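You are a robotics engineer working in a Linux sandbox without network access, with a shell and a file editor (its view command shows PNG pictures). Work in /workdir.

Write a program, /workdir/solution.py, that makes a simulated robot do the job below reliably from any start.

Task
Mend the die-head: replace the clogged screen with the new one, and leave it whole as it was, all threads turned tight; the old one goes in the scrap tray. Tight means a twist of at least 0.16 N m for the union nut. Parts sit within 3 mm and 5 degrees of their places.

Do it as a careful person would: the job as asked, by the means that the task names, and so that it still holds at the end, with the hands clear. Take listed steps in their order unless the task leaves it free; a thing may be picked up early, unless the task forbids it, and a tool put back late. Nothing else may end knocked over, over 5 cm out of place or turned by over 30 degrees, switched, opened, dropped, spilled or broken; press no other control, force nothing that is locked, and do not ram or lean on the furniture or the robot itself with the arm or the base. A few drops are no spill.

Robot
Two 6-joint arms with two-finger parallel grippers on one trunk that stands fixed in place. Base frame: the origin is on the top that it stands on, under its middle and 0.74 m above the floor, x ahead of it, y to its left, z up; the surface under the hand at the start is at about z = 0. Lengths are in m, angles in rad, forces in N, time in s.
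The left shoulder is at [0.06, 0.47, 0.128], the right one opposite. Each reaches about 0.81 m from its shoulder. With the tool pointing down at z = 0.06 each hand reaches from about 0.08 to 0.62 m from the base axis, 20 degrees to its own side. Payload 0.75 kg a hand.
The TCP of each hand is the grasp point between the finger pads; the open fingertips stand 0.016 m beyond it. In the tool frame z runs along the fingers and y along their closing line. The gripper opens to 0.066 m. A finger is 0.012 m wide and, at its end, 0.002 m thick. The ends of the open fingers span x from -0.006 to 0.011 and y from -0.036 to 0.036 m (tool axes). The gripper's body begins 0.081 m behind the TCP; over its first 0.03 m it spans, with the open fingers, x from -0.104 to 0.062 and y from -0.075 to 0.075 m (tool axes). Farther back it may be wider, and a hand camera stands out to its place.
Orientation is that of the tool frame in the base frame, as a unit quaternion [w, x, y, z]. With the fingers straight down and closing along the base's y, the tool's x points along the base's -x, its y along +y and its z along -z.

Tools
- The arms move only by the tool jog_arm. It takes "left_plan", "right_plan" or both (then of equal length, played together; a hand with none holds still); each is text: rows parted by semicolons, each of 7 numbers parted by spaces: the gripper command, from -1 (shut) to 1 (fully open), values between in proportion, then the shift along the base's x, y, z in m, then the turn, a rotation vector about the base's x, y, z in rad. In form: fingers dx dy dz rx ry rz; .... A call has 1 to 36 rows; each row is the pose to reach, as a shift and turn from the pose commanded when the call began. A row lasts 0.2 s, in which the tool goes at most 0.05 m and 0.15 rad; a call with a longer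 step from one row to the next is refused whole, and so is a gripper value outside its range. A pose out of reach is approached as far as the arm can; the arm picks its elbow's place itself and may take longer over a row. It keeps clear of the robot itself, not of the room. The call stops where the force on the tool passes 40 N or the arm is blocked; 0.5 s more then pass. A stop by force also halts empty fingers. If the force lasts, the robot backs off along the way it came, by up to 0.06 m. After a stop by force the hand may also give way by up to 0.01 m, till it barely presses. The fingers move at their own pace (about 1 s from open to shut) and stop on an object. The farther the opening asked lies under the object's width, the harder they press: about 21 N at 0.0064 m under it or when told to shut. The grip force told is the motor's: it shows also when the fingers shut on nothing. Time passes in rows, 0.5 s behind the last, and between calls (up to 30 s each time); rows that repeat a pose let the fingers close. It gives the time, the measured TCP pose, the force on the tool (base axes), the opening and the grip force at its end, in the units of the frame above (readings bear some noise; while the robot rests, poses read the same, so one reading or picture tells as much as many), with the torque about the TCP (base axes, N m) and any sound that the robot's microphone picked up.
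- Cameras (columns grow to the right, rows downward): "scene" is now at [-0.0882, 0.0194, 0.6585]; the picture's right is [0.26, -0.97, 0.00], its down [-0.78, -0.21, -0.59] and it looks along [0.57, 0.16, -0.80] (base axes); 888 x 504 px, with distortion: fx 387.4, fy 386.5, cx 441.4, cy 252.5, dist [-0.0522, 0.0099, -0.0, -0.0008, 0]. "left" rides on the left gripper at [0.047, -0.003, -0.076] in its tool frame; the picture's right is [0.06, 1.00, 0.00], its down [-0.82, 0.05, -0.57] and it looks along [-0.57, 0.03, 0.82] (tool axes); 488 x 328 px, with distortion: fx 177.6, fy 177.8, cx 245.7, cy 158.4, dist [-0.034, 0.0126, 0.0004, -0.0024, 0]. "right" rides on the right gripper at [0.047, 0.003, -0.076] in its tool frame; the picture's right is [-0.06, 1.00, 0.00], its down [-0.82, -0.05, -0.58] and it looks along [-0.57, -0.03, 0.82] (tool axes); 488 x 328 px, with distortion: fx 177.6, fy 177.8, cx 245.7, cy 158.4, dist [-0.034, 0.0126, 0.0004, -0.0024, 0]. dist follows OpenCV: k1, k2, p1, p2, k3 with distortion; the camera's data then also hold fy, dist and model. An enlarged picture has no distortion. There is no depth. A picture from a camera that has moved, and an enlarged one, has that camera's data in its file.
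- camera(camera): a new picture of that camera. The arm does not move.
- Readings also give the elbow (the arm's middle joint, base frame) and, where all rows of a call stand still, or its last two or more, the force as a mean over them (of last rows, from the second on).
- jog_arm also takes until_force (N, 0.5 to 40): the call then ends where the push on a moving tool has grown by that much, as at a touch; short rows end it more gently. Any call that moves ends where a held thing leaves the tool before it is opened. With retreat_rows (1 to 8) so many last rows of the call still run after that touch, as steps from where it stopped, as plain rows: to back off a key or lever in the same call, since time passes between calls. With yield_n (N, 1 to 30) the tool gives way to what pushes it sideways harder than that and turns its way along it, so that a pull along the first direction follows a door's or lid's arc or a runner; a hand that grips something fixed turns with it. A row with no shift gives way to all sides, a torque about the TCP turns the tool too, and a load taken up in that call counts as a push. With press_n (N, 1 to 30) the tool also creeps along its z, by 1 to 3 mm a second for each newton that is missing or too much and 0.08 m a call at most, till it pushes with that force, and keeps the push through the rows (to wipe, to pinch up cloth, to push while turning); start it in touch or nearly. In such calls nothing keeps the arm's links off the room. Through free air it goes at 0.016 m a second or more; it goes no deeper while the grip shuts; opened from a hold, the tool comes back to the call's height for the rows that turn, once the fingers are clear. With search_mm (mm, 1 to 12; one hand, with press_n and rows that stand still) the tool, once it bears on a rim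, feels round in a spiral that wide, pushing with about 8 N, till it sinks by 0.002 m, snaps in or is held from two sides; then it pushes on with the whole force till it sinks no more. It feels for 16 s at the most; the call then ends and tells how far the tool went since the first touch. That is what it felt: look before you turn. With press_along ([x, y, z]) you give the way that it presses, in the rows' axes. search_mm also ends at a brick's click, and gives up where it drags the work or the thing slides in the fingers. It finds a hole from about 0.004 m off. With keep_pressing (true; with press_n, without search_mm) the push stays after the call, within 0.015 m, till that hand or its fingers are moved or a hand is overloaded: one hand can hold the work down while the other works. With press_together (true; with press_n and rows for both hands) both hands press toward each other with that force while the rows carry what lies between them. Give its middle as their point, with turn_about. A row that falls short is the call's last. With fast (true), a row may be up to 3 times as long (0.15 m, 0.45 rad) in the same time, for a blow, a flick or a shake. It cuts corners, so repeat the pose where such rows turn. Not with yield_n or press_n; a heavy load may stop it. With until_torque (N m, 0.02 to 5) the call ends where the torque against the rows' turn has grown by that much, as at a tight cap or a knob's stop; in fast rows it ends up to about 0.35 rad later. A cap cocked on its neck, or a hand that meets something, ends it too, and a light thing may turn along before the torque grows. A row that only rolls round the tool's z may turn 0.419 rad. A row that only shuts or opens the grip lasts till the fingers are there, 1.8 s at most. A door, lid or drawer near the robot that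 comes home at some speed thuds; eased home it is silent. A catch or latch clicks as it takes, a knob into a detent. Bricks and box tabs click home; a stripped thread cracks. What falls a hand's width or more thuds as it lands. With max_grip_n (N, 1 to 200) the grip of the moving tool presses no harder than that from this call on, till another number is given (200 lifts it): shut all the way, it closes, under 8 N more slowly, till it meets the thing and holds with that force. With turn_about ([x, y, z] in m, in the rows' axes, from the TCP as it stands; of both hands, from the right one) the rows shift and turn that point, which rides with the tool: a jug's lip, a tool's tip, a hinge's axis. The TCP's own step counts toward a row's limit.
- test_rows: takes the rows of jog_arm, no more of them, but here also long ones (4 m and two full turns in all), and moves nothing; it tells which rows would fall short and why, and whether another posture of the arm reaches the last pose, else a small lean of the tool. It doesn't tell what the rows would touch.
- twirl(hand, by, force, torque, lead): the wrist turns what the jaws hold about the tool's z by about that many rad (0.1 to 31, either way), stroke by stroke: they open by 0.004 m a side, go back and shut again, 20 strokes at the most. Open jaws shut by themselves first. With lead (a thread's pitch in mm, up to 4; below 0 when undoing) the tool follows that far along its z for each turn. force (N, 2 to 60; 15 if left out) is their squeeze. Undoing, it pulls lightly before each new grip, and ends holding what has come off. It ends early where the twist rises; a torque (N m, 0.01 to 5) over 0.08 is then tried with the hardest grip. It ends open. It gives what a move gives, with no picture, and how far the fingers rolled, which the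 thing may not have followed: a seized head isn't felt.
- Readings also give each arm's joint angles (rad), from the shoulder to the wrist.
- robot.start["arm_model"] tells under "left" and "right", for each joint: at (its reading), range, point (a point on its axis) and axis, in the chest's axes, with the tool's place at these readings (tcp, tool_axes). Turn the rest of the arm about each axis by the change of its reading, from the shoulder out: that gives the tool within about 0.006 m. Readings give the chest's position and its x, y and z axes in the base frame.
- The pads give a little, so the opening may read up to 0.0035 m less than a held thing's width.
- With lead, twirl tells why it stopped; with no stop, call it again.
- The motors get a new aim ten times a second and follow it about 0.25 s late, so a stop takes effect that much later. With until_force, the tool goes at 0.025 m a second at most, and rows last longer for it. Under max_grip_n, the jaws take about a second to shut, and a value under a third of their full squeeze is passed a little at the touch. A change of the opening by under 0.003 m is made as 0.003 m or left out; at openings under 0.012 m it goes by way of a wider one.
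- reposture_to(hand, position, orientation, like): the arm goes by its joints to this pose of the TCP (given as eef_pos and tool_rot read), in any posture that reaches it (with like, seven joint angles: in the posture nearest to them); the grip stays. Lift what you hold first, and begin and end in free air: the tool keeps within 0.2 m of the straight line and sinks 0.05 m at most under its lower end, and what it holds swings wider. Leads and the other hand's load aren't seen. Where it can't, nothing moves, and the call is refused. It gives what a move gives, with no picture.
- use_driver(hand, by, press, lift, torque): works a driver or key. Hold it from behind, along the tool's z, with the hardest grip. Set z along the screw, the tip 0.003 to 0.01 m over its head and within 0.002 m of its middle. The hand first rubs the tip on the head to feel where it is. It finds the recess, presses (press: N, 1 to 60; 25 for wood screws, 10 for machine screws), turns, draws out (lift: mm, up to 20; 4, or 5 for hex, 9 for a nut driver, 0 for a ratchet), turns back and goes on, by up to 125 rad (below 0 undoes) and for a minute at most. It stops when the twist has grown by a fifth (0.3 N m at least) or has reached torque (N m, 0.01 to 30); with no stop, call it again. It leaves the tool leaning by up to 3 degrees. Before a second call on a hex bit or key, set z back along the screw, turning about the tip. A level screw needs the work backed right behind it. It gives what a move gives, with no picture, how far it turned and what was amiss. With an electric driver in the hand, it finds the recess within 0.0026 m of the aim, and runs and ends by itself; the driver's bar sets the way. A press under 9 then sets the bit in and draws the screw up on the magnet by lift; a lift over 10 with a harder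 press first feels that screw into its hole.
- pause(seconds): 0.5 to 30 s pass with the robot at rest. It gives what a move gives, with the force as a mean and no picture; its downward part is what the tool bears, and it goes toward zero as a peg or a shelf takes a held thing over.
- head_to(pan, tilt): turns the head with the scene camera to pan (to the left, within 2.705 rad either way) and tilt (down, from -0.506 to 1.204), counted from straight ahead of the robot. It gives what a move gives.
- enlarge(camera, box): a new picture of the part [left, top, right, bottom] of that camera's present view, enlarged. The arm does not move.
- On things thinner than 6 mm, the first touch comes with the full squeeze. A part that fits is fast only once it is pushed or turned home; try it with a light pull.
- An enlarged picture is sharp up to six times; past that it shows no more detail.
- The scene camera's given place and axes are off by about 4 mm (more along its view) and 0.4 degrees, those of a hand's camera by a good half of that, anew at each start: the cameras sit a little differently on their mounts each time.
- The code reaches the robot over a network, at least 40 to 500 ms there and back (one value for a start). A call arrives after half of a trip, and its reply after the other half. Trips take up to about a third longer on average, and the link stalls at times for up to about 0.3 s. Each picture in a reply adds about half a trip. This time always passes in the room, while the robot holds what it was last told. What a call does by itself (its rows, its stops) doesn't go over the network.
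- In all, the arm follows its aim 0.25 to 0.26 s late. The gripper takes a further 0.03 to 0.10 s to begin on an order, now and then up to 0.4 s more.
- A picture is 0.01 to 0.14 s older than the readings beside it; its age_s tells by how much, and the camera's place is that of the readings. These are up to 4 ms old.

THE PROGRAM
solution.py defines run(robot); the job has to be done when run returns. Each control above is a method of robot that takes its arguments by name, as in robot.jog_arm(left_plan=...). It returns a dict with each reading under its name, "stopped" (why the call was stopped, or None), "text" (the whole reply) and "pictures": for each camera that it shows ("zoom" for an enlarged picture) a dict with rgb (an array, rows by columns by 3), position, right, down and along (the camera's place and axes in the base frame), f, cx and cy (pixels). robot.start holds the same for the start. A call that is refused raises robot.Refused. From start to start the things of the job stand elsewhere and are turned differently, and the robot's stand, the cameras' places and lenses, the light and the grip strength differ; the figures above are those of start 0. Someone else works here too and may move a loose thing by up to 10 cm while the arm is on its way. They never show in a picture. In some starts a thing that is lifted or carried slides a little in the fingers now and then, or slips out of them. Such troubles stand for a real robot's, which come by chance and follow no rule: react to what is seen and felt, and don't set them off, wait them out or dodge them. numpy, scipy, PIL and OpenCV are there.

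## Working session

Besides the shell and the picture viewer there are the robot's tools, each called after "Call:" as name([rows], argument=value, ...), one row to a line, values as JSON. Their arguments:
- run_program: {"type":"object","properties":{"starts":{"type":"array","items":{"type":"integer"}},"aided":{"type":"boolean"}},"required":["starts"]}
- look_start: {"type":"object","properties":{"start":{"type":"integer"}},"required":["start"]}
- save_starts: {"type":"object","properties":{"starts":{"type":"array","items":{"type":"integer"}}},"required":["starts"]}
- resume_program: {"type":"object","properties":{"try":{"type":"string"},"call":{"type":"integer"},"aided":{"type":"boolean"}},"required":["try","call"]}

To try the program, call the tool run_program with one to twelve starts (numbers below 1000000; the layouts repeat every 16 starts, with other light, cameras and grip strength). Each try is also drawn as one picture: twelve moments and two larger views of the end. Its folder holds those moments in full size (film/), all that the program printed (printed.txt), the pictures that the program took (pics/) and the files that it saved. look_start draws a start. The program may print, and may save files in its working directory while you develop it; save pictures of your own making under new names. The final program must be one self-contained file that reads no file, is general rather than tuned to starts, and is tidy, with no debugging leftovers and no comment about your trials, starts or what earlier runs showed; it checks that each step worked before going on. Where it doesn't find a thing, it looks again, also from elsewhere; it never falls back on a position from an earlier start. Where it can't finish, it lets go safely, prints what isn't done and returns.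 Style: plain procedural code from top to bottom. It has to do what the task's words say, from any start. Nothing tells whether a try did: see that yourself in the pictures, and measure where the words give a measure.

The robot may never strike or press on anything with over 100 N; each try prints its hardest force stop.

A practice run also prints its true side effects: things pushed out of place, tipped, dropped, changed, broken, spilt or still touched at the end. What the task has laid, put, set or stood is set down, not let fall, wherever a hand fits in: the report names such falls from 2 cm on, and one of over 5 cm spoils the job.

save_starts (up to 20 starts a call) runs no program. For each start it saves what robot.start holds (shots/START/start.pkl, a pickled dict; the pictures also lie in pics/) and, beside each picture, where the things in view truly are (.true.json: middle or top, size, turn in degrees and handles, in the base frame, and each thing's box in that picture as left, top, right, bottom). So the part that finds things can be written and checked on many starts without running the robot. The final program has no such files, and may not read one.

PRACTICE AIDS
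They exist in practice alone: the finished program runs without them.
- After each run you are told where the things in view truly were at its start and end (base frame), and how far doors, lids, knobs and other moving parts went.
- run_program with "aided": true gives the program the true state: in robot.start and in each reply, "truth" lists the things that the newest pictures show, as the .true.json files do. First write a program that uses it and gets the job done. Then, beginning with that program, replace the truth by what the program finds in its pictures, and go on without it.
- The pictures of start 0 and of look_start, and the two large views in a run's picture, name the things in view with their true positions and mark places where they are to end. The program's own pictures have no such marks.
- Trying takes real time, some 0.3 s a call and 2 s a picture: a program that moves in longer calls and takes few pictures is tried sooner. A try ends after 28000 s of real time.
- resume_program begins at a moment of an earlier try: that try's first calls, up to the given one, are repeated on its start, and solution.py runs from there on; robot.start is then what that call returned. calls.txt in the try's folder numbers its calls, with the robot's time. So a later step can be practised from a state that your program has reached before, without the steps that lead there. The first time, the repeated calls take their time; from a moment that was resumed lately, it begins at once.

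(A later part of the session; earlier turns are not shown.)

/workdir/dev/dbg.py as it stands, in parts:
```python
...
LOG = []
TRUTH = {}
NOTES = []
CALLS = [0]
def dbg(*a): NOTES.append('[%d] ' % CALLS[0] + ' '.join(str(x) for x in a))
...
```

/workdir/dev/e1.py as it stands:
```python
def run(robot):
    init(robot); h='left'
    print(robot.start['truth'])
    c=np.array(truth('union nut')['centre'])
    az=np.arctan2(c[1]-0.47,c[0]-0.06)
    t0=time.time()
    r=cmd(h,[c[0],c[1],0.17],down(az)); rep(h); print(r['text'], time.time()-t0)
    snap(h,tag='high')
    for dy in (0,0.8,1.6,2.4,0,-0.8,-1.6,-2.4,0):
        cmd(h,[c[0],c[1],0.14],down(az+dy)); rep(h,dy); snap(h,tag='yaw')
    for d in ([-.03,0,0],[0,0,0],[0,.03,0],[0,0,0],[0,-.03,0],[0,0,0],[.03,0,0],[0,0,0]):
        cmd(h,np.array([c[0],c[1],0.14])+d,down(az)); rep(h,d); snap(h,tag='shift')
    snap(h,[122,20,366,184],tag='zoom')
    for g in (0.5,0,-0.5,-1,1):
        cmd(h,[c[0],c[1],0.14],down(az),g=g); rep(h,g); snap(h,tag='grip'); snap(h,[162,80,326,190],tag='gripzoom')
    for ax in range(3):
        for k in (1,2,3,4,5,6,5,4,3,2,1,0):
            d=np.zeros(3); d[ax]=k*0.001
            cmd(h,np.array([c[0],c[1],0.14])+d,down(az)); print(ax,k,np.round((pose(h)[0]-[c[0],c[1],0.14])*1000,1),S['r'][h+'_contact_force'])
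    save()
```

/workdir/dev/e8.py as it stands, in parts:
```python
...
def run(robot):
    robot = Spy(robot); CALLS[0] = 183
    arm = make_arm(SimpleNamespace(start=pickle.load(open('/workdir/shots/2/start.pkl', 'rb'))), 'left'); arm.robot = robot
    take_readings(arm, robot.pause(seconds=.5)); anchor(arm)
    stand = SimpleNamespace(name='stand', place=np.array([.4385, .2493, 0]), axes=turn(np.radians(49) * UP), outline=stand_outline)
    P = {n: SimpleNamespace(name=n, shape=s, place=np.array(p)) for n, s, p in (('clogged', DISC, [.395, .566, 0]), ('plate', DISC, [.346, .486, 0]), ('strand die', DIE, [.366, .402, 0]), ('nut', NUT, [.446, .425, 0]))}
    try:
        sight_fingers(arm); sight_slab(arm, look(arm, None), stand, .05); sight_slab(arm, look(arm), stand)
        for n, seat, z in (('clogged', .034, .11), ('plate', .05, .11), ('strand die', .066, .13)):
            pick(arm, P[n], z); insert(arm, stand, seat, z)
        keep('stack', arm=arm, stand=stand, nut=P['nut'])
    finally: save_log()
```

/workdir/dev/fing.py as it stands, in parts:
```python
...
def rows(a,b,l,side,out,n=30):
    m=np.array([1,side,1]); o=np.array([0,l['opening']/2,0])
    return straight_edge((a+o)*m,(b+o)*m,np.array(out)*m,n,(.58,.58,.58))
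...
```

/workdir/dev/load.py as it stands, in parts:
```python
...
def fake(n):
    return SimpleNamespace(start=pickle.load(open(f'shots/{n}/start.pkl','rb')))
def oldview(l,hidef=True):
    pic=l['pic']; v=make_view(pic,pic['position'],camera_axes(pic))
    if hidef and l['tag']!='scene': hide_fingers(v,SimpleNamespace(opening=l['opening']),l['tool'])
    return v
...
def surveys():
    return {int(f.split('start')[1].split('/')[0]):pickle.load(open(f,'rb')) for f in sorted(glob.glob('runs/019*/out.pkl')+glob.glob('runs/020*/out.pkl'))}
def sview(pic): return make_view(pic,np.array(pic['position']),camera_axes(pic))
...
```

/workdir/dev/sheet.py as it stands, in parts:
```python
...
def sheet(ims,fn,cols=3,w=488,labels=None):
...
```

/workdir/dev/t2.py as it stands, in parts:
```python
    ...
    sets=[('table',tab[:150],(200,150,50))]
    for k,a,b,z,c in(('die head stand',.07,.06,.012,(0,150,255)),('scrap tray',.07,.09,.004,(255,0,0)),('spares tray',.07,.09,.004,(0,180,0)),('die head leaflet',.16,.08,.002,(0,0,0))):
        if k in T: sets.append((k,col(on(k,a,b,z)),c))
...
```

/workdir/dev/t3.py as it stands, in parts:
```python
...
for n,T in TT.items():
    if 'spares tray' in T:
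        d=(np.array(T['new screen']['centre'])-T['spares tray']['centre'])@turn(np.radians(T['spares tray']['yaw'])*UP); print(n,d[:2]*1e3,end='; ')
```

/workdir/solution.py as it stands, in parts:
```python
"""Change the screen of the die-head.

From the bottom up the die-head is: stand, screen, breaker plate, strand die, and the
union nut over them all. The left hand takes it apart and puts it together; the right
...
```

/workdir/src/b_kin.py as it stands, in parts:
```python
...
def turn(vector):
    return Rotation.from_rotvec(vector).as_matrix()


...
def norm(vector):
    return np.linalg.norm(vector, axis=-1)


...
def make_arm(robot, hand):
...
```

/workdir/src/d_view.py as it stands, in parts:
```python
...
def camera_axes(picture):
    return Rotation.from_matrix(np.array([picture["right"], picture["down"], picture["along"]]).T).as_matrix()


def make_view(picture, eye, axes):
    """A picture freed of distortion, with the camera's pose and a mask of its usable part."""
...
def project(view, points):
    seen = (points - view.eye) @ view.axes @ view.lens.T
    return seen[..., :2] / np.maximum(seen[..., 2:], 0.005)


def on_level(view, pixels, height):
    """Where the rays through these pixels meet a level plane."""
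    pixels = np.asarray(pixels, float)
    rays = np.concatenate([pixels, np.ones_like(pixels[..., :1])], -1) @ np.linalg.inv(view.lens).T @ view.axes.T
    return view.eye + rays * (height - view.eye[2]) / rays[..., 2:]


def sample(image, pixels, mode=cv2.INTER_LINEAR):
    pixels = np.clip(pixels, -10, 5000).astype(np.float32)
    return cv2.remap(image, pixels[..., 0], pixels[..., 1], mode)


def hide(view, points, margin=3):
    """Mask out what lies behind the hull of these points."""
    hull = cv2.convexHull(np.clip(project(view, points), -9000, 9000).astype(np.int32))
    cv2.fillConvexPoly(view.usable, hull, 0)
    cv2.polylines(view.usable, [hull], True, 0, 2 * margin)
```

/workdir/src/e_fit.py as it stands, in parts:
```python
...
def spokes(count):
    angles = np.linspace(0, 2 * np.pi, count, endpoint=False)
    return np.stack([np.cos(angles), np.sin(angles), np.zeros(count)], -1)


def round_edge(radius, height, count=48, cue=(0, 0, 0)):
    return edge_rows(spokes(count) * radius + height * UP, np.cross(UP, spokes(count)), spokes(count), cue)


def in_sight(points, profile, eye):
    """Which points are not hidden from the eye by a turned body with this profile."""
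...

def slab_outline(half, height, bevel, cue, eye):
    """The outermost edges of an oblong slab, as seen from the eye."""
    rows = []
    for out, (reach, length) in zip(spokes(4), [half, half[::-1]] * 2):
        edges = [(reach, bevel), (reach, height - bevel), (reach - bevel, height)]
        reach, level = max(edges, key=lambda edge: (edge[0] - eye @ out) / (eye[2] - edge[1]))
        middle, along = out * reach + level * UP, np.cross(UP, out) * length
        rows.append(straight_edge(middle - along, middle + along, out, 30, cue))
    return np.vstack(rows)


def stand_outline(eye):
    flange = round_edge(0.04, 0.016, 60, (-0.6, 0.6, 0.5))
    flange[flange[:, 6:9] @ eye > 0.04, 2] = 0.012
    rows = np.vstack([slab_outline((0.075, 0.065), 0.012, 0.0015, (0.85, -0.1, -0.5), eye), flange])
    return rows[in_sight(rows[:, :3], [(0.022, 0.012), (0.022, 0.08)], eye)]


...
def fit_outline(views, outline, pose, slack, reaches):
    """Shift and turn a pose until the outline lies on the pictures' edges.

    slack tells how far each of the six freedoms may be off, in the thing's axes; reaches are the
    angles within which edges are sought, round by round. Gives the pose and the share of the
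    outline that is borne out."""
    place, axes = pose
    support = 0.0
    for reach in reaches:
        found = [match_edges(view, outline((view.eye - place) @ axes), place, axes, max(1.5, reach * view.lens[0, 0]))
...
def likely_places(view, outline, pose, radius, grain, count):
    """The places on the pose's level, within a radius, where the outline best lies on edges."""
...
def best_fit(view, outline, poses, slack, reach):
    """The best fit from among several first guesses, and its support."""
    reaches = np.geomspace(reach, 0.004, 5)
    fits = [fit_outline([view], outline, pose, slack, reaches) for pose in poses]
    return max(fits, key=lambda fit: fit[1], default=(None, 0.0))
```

View /workdir/my/a.png

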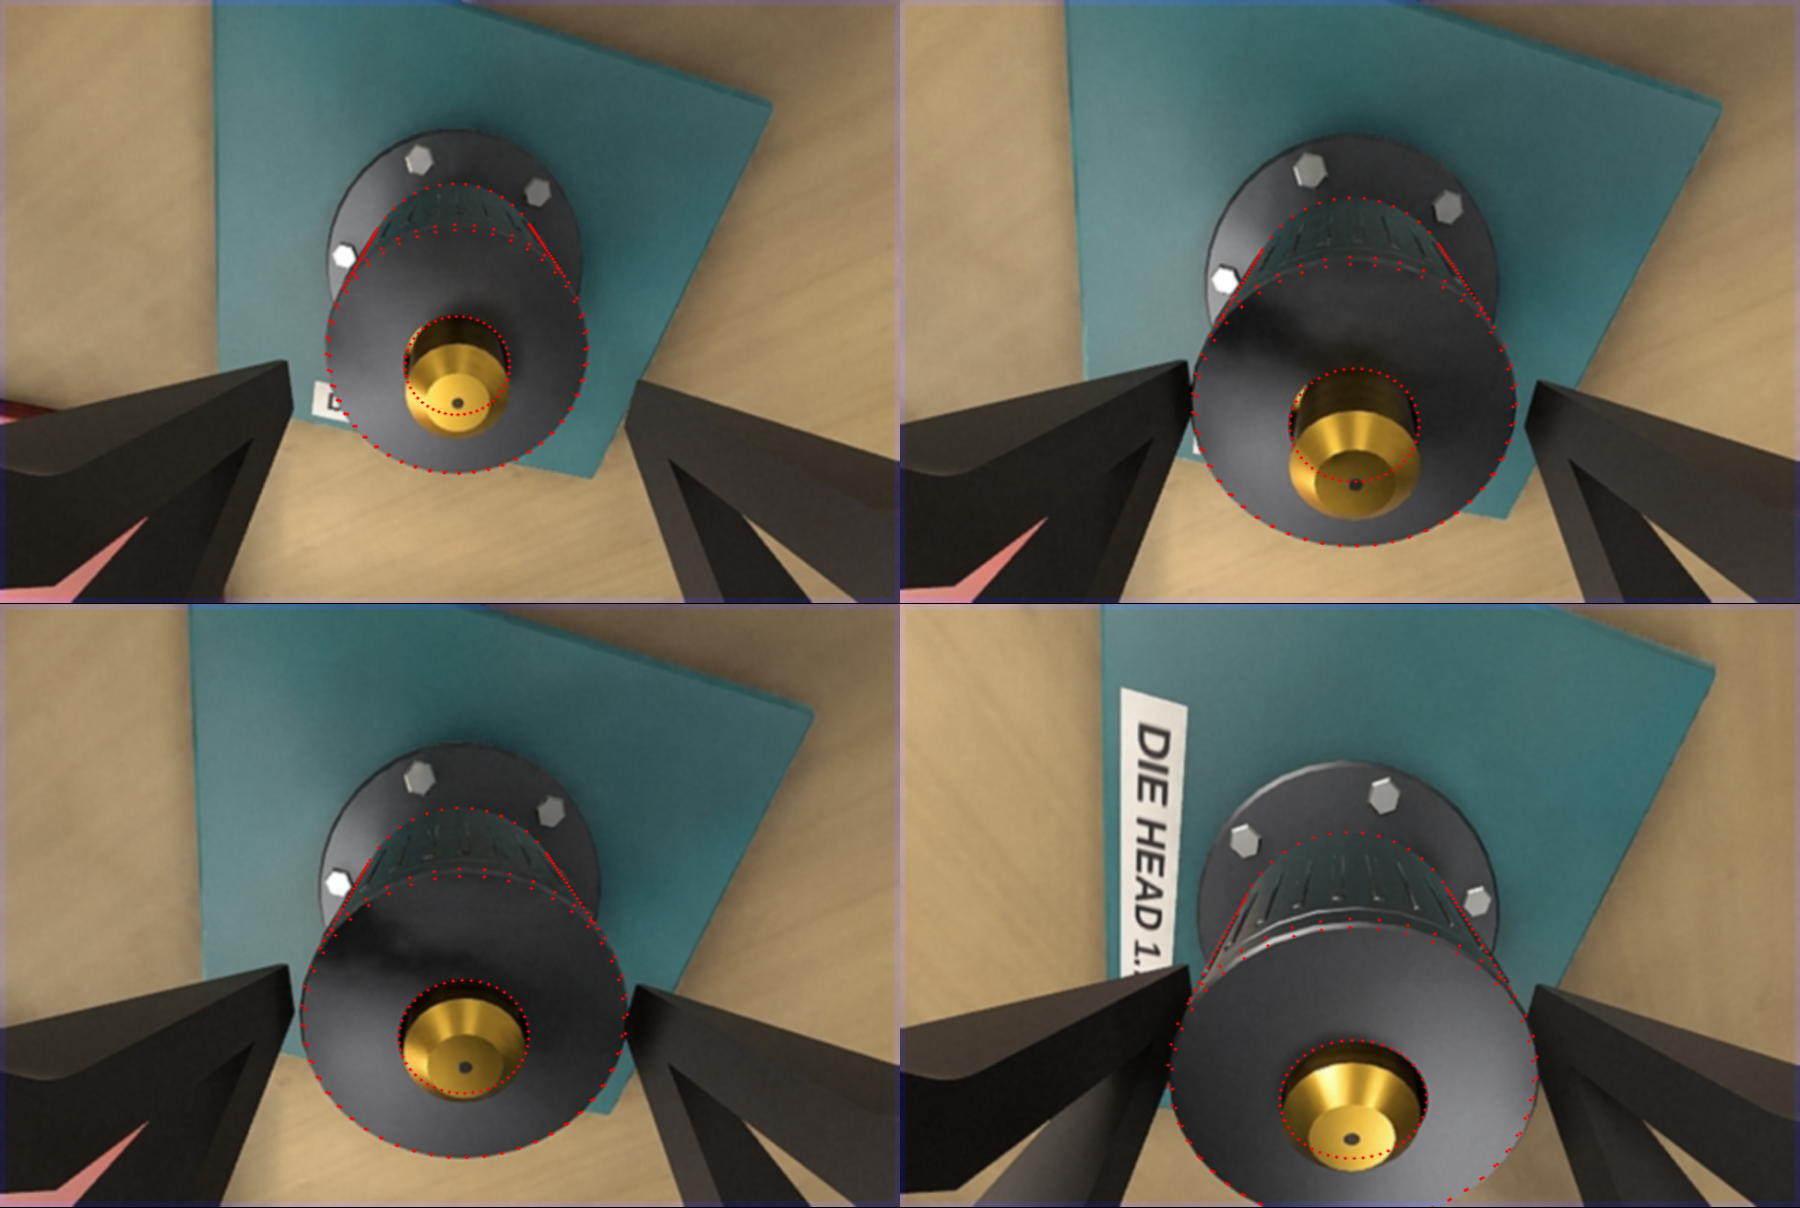

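```bash
cd /workdir && cat > src/a_head.py <<'E'
"""Change the screen of the die-head.

From the bottom up the die-head is: stand, screen, breaker plate, strand die, and the
union nut over them all. The left hand takes it apart and puts it together; the right
hand fetches the new screen. The arms' own readings are some degrees and millimetres
off, so every grip and every placing is aimed by fitting outlines to the hand's pictures.
"""
from functools import partial
from types import SimpleNamespace

import cv2
import numpy as np
from scipy.spatial.transform import Rotation

UP = np.array([0.0, 0.0, 1.0])
LEVEL = np.eye(3)

# The robot. Places on the hand are in the tool frame; balls are x, y, z and radius.
JOINTS = [0, 1, 3, 4, 5, 6]
LINK, HAND_LENGTH, FULL_OPENING = 0.303, 0.2, 0.066
PINCH = np.array([0.0043, 0.0, 0.016])
FINGER = np.array([[-0.0139, 0.0038, -0.014], [-0.0004, -0.0003, 0.016], [0.0094, -0.0003, 0.016],
                   [0.0094, 0.001, 0.016], [0.0148, 0.0171, -0.014]])
HAND_BALLS = np.array(
    [[x, side * y, z, radius] for side in (-1, 1) for x, y, z, radius in
     [(0.004, 0.037, 0.007, 0.009), (0, 0.046, -0.016, 0.016), (-0.005, 0.052, -0.05, 0.028), (0, 0.05, -0.105, 0.04)]]
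    + [[0.05, 0, -0.088, 0.033], [-0.07, 0, -0.115, 0.04], [0, 0, -0.15, 0.045], [0, 0, -0.2, 0.045]])
MAST_BALLS = np.array([[0, 0, 0, 0.06]] + [[0, 0, height, 0.04] for height in np.arange(0.04, 0.7, 0.04)])
CLOSE_UP = [98, 0, 392, 198]

# The turned parts, with their profiles as (radius, height) from the foot up.
DISC = SimpleNamespace(
    profile=[(0.019, 0), (0.019, 0.0152), (0.0182, 0.016), (0.012, 0.016), (0.012, 0.0198), (0.0108, 0.021)],
    height=0.021, grip_height=0.006, width=0.038, weight=1.4, overlap=0.005)
DIE = SimpleNamespace(
    profile=[(0.019, 0), (0.019, 0.0112), (0.0182, 0.012), (0.01, 0.012), (0.01, 0.03), (0.006, 0.034)],
    height=0.034, grip_height=0.017, width=0.02, weight=1.4, overlap=0.005)
NUT = SimpleNamespace(
    profile=[(0.0275, 0), (0.0275, 0.0613), (0.0269, 0.062), (0.011, 0.062)],
    height=0.062, grip_height=0.042, width=0.055, weight=5.5, overlap=0.07)
BOSS = [(0.04, 0.016), (0.022, 0.018), (0.022, 0.034), (0.012, 0.039)]
NUT_HOME, NUT_FREE, PITCH = 0.022, 0.03, 0.002
SLAB_HEIGHT, TRAY_FLOOR = 0.012, 0.004
LEAFLET_FOOT = np.array([[0.096, 0.21, 0], [0.096, -0.21, 0], [-0.096, -0.21, 0], [-0.096, 0.21, 0]])
LEAFLET_BOARD = np.array([[0.096, 0.21, 0], [0.096, -0.21, 0], [-0.055, -0.21, 0.265], [-0.055, 0.21, 0.265]])

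# Hues, as the logarithms of red and of blue over green, less those of the table.
HUES = {"wood": (-0.02, 0), "paper": (-0.11, 0.2), "teal": (-0.65, 0.31), "red": (0.6, 0.2), "green": (-0.45, 0.07)}


class Trouble(Exception):
    """A step has not worked."""


E
cat > src/g_scene.py <<'E'
# ---------------------------------------------------------------- looking over the table

def make_slab(name, hue, half, outline):
    return SimpleNamespace(name=name, hue=hue, half=np.array(half), outline=outline, shape=None,
                           place=None, axes=LEVEL, grain=0.004, least_support=0.6)


def make_tray(name, hue, cue):
    return make_slab(name, hue, (0.08, 0.1), partial(slab_outline, (0.08, 0.1), 0.0005, cue))


def make_part(name, shape, seat, mounted=True):
    return SimpleNamespace(name=name, shape=shape, seat=seat, mounted=mounted, outline=partial(part_outline, shape),
                           place=seat * UP if mounted else None, axes=LEVEL, grain=0.0015, least_support=0.5)


def make_bench(robot):
    bench = SimpleNamespace(
        robot=robot, left=make_arm(robot, "left"), right=make_arm(robot, "right"),
        stand=make_slab("die-head", "teal", (0.075, 0.065), stand_outline),
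        scrap=make_tray("scrap tray", "red", (-0.3, 0.9, 0.1)), spares=make_tray("spares tray", "green", (0.9, -0.2, 0)),
        old=make_part("clogged screen", DISC, 0.034), new=make_part("new screen", DISC, 0.034, mounted=False),
        plate=make_part("breaker plate", DISC, 0.05), die=make_part("strand die", DIE, 0.066),
        nut=make_part("union nut", NUT, NUT_FREE), leaflet=np.zeros((0, 3)), bare=np.zeros((0, 3)))
    bench.nut.place = NUT_HOME * UP
    bench.parts = [bench.old, bench.new, bench.plate, bench.die, bench.nut]
    return bench


def note_pose(bench, thing, place, axes):
    """Note where a thing is. What is mounted on the stand goes with it."""
    thing.place = np.r_[place[:2], thing.place[2] if thing.shape else 0]
    if not thing.shape:
        thing.axes = turn(np.arctan2(axes[1, 0], axes[0, 0]) * UP)
    if thing is bench.stand:
        for part in bench.parts:
            if part.mounted:
                part.place = np.r_[place[:2], part.place[2]]


def beyond_edge(slab, places):
    """How far places lie outside a slab's edge; below zero inside it."""
    return (abs((places - slab.place) @ slab.axes)[..., :2] - slab.half).max(-1)


def ground(bench, place):
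    """The height of what a part would stand on at this place."""
    if beyond_edge(bench.stand, place) < 0:
        return SLAB_HEIGHT
    return TRAY_FLOOR if min(beyond_edge(tray, place) for tray in (bench.scrap, bench.spares)) < 0 else 0.0


def scene_view(robot, about=None):
    """The scene camera's view, or an enlarged part of it about a place."""
    picture = robot.camera(camera="scene")["pictures"]["scene"]
    view = make_view(picture, np.array(picture["position"]), camera_axes(picture))
    if about is not None:
        size = np.array(view.usable.shape[::-1])
        middle = np.clip(project(view, about), size / 6, size * 5 / 6)
        box = np.r_[middle - size / 6, middle + size / 6].round().astype(int).tolist()
        picture = robot.enlarge(camera="scene", box=box)["pictures"]["zoom"]
        view = make_view(picture, np.array(picture["position"]), camera_axes(picture))
    dev_scene(picture)  # DEV
    return view


def table_grid(step):
    return np.stack(np.meshgrid(np.arange(-0.2, 0.8, step), np.arange(-0.8, 0.8, step), [0.0]), -1).reshape(-1, 3)


def hue_masks(view):
    logs = np.log(view.rgb + 8)
    warm = sample(logs, project(view, table_grid(0.02))[None])[0]
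    wood = np.median(warm[(warm[:, 0] > warm[:, 1] - 0.03) & (warm[:, 1] > warm[:, 2] + 0.1)], axis=0)
    hue = (logs - wood)[..., [0, 2]] - (logs - wood)[..., [1]]
    nearest = np.argmin([norm((hue - each) * [1, 2]) for each in HUES.values()], axis=0)
    masks = {name: (nearest == index) & (view.usable > 0) for index, name in enumerate(HUES)}
    masks["paper"] &= logs[..., 1] > wood[1] - 0.6
    masks["wood"] &= logs[..., 1] > wood[1] - 1.0
    return {name: mask.astype(np.uint8) for name, mask in masks.items()}


def patches(mask):
    """The borders of a mask's patches, the largest first."""
    mask = cv2.morphologyEx(mask, cv2.MORPH_OPEN, np.ones((3, 3)))
    borders = cv2.findContours(mask, cv2.RETR_EXTERNAL, cv2.CHAIN_APPROX_NONE)[0]
    return [border[:, 0] for border in sorted(borders, key=cv2.contourArea, reverse=True)]


def find_leaflet(view, paper, wood):
    """Points on the leaflet's board, found by laying its silhouette over what is paper."""
    worth = cv2.resize(paper - wood.astype(np.float32), None, fx=0.25, fy=0.25, interpolation=cv2.INTER_AREA)

    def placed(corners, guess):
        return corners @ turn(guess[2] * UP).T + np.r_[guess[:2], 0]

    def covered(guess):
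        cover = np.zeros(worth.shape, np.uint8)
        for face in project(view, placed(np.array([LEAFLET_FOOT, LEAFLET_BOARD]), guess)):
            cv2.fillConvexPoly(cover, (4 * np.clip(face, -9000, 9000) - 6).astype(np.int32), 1, shift=4)
        return worth[cover > 0].sum()

    def climb(guess):
        for step in (0.08, 0.04, 0.04, 0.02, 0.02, 0.02, 0.01, 0.01, 0.01, 0.005, 0.005):
            moves = np.diag([step, step, 3 * step])
            guess = max([guess, *(guess + moves), *(guess - moves)], key=covered)
        return guess

    pixels = np.argwhere(worth > 0.9)[:, ::-1] * 4
    if len(pixels) < 60:
        return np.zeros((0, 3))
    middle = np.median(on_level(view, pixels, 0.02), axis=0)[:2]
    best = max((climb(np.r_[middle, yaw]) for yaw in np.arange(12) * np.pi / 6), key=covered)
    board = placed(LEAFLET_BOARD, best)
    across, up = np.meshgrid(np.linspace(0, 1, 17), np.linspace(0, 1, 13))
    return board[0] + across.reshape(-1, 1) * (board[1] - board[0]) + up.reshape(-1, 1) * (board[3] - board[0])


def find_slab(view, mask, slab):
    """The pose of the stand or of a tray, from the patches of its hue."""
    guesses = []
    for border in patches(mask)[:6]:
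        middle, size, angle = cv2.minAreaRect(on_level(view, border, SLAB_HEIGHT / 2)[:, :2].astype(np.float32))
        if 0.08 < max(size) < 0.3:
            guesses += [(np.r_[middle, 0], turn(np.radians(angle + more) * UP)) for more in (0, 90)]
    pose, support = best_fit(view, slab.outline, guesses, [0.03, 0.03, 1e-4, 1e-4, 1e-4, 0.3], 0.02)
    dbg("scene", slab.name, pose and pose[0] * 1000, round(support, 2))  # DEV
    return pose if support > slab.least_support else None


def survey(bench, view):
    """Find the stand, the trays, the leaflet and the bare table in a view. Tells whether all were there."""
    masks = hue_masks(view)
    table = np.zeros_like(view.usable)
    for border in patches(masks["wood"])[:1]:
        cv2.fillConvexPoly(table, cv2.convexHull(border), 1)
    mast = np.vstack([round_edge(0.06, 0)[:, :3], round_edge(0.04, 0.55)[:, :3]])
    cv2.fillConvexPoly(table, hull_of(view, mast), 0)
    bench.leaflet = find_leaflet(view, masks["paper"] & table, masks["wood"])
    wood = cv2.morphologyEx(masks["wood"], cv2.MORPH_CLOSE, np.ones((9, 9)))
    grid = table_grid(0.02)
    about = project(view, grid[:, None] + 0.04 * np.vstack([spokes(8), [0, 0, 0]]))
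    bench.bare = grid[sample(wood, about, cv2.INTER_NEAREST).all(1)]
    if len(bench.leaflet):
        cv2.fillConvexPoly(table, hull_of(view, bench.leaflet), 0)
    for slab in (bench.stand, bench.scrap, bench.spares):
        pose = find_slab(view, masks[slab.hue] & table, slab)
        if pose is None:
            return False
        note_pose(bench, slab, *pose)
    return True


E
python3 - <<'E'
s=open('/workdir/src/d_view.py').read()
s=s[:s.index('def hide')]+'''def hull_of(view, points):
    return cv2.convexHull(np.clip(project(view, points), -9000, 9000).astype(np.int32))


def without(view, bodies):
    """The view with what lies behind these bodies, each a set of points, masked out."""
    usable = view.usable.copy()
    for points in bodies:
        cv2.fillConvexPoly(usable, hull_of(view, points), 0)
    return SimpleNamespace(**{**vars(view), "usable": cv2.erode(usable, np.ones((7, 7)))})


'''
open('/workdir/src/d_view.py','w').write(s)
s=open('/workdir/src/e_fit.py').read()
s=s.replace("def slab_outline(half, height, bevel","def slab_outline(half, bevel").replace("(reach, height - bevel), (reach - bevel, height)]","(reach, SLAB_HEIGHT - bevel), (reach - bevel, SLAB_HEIGHT)]").replace("(0.075, 0.065), 0.012, 0.0015","(0.075, 0.065), 0.0015").replace("> 0.04, 2] = 0.012","> 0.04, 2] = SLAB_HEIGHT")
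s=s.replace("""    rows = np.vstack([slab_outline((0.075, 0.065), 0.0015, (0.85, -0.1, -0.5), eye), flange])
    return rows[in_sight(rows[:, :3], [(0.022, 0.012), (0.022, 0.08)], eye)]""","""    rows = np.vstack([slab_outline((0.075, 0.065), 0.0015, (0.85, -0.1, -0.5), eye), flange])
    return rows[in_sight(rows[:, :3], BOSS[1:], eye)]""")
open('/workdir/src/e_fit.py','w').write(s)
E
cat >> dev/dbg.py <<'E'
def dev_scene(picture): LOG.append(dict(call=CALLS[0], pic=dict(picture), arm=None, truth=dict(TRUTH)))
E
cat > dev/t4.py <<'E'
exec(open('dev/load.py').read())
S=surveys(); ims=[]
for n,o in S.items():
    b=make_bench(fake(n)); v=sview(o['scene']); t0=time.time(); NOTES.clear(); ok=survey(b,v); T=o['truth']
    def err(s,k): return ((s.place-T[k]['centre'])[:2]*1e3, round((np.degrees(np.arctan2(s.axes[1,0],s.axes[0,0]))-T[k]['yaw']+90)%180-90)) if k in T and 'centre' in T[k] and s.place is not None else None
    le=None
    if 'die head leaflet' in T:
        t=T['die head leaflet']; B=LEAFLET_BOARD@turn(np.radians(t['yaw']-90)*UP).T+np.r_[t['centre'][:2],0]; le=round(1e3*max(norm(b.leaflet-c).min() for c in B))
    z=sview(o['zoom']); G=[(p,LEVEL) for p in likely_places(z,b.new.outline,(b.spares.place+.004*UP,LEVEL),.12,.0015,5)]
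    F=sorted([best_fit(z,b.new.outline,[g],[.005,.005,1e-4,.01,.01,1e-4],.004) for g in G],key=lambda f:-f[1])
    print(n,ok,'%.1fs'%(time.time()-t0),err(b.stand,'die head stand'),err(b.spares,'spares tray'),[x.split()[-1] for x in NOTES],'leaf',le,'new',(F[0][0][0]-T['new screen']['centre'])[:2]*1e3,['%.2f'%f[1] for f in F])
    im=np.clip(v.rgb,0,255).astype(np.uint8).copy()
    for P,c in((b.leaflet,(255,0,0)),(b.bare,(0,0,255))):
        for u in project(v,P).astype(int): cv2.circle(im,tuple(u.tolist()),1,c,-1)
    if n in(23,29,45,61,19,21): ims.append(im)
sheet(ims,'my/a.png',2,800)
E
python3 dev/t4.py
```

```text
Traceback (most recent call last):
  File "/workdir/dev/t4.py", line 9, in <module>
    z=sview(o['zoom']); G=[(p,LEVEL) for p in likely_places(z,b.new.outline,(b.spares.place+.004*UP,LEVEL),.12,.0015,5)]
                                                                             ~~~~~~~~~~~~~~^~~~~~~~
TypeError: unsupported operand type(s) for +: 'NoneType' and 'float'
```

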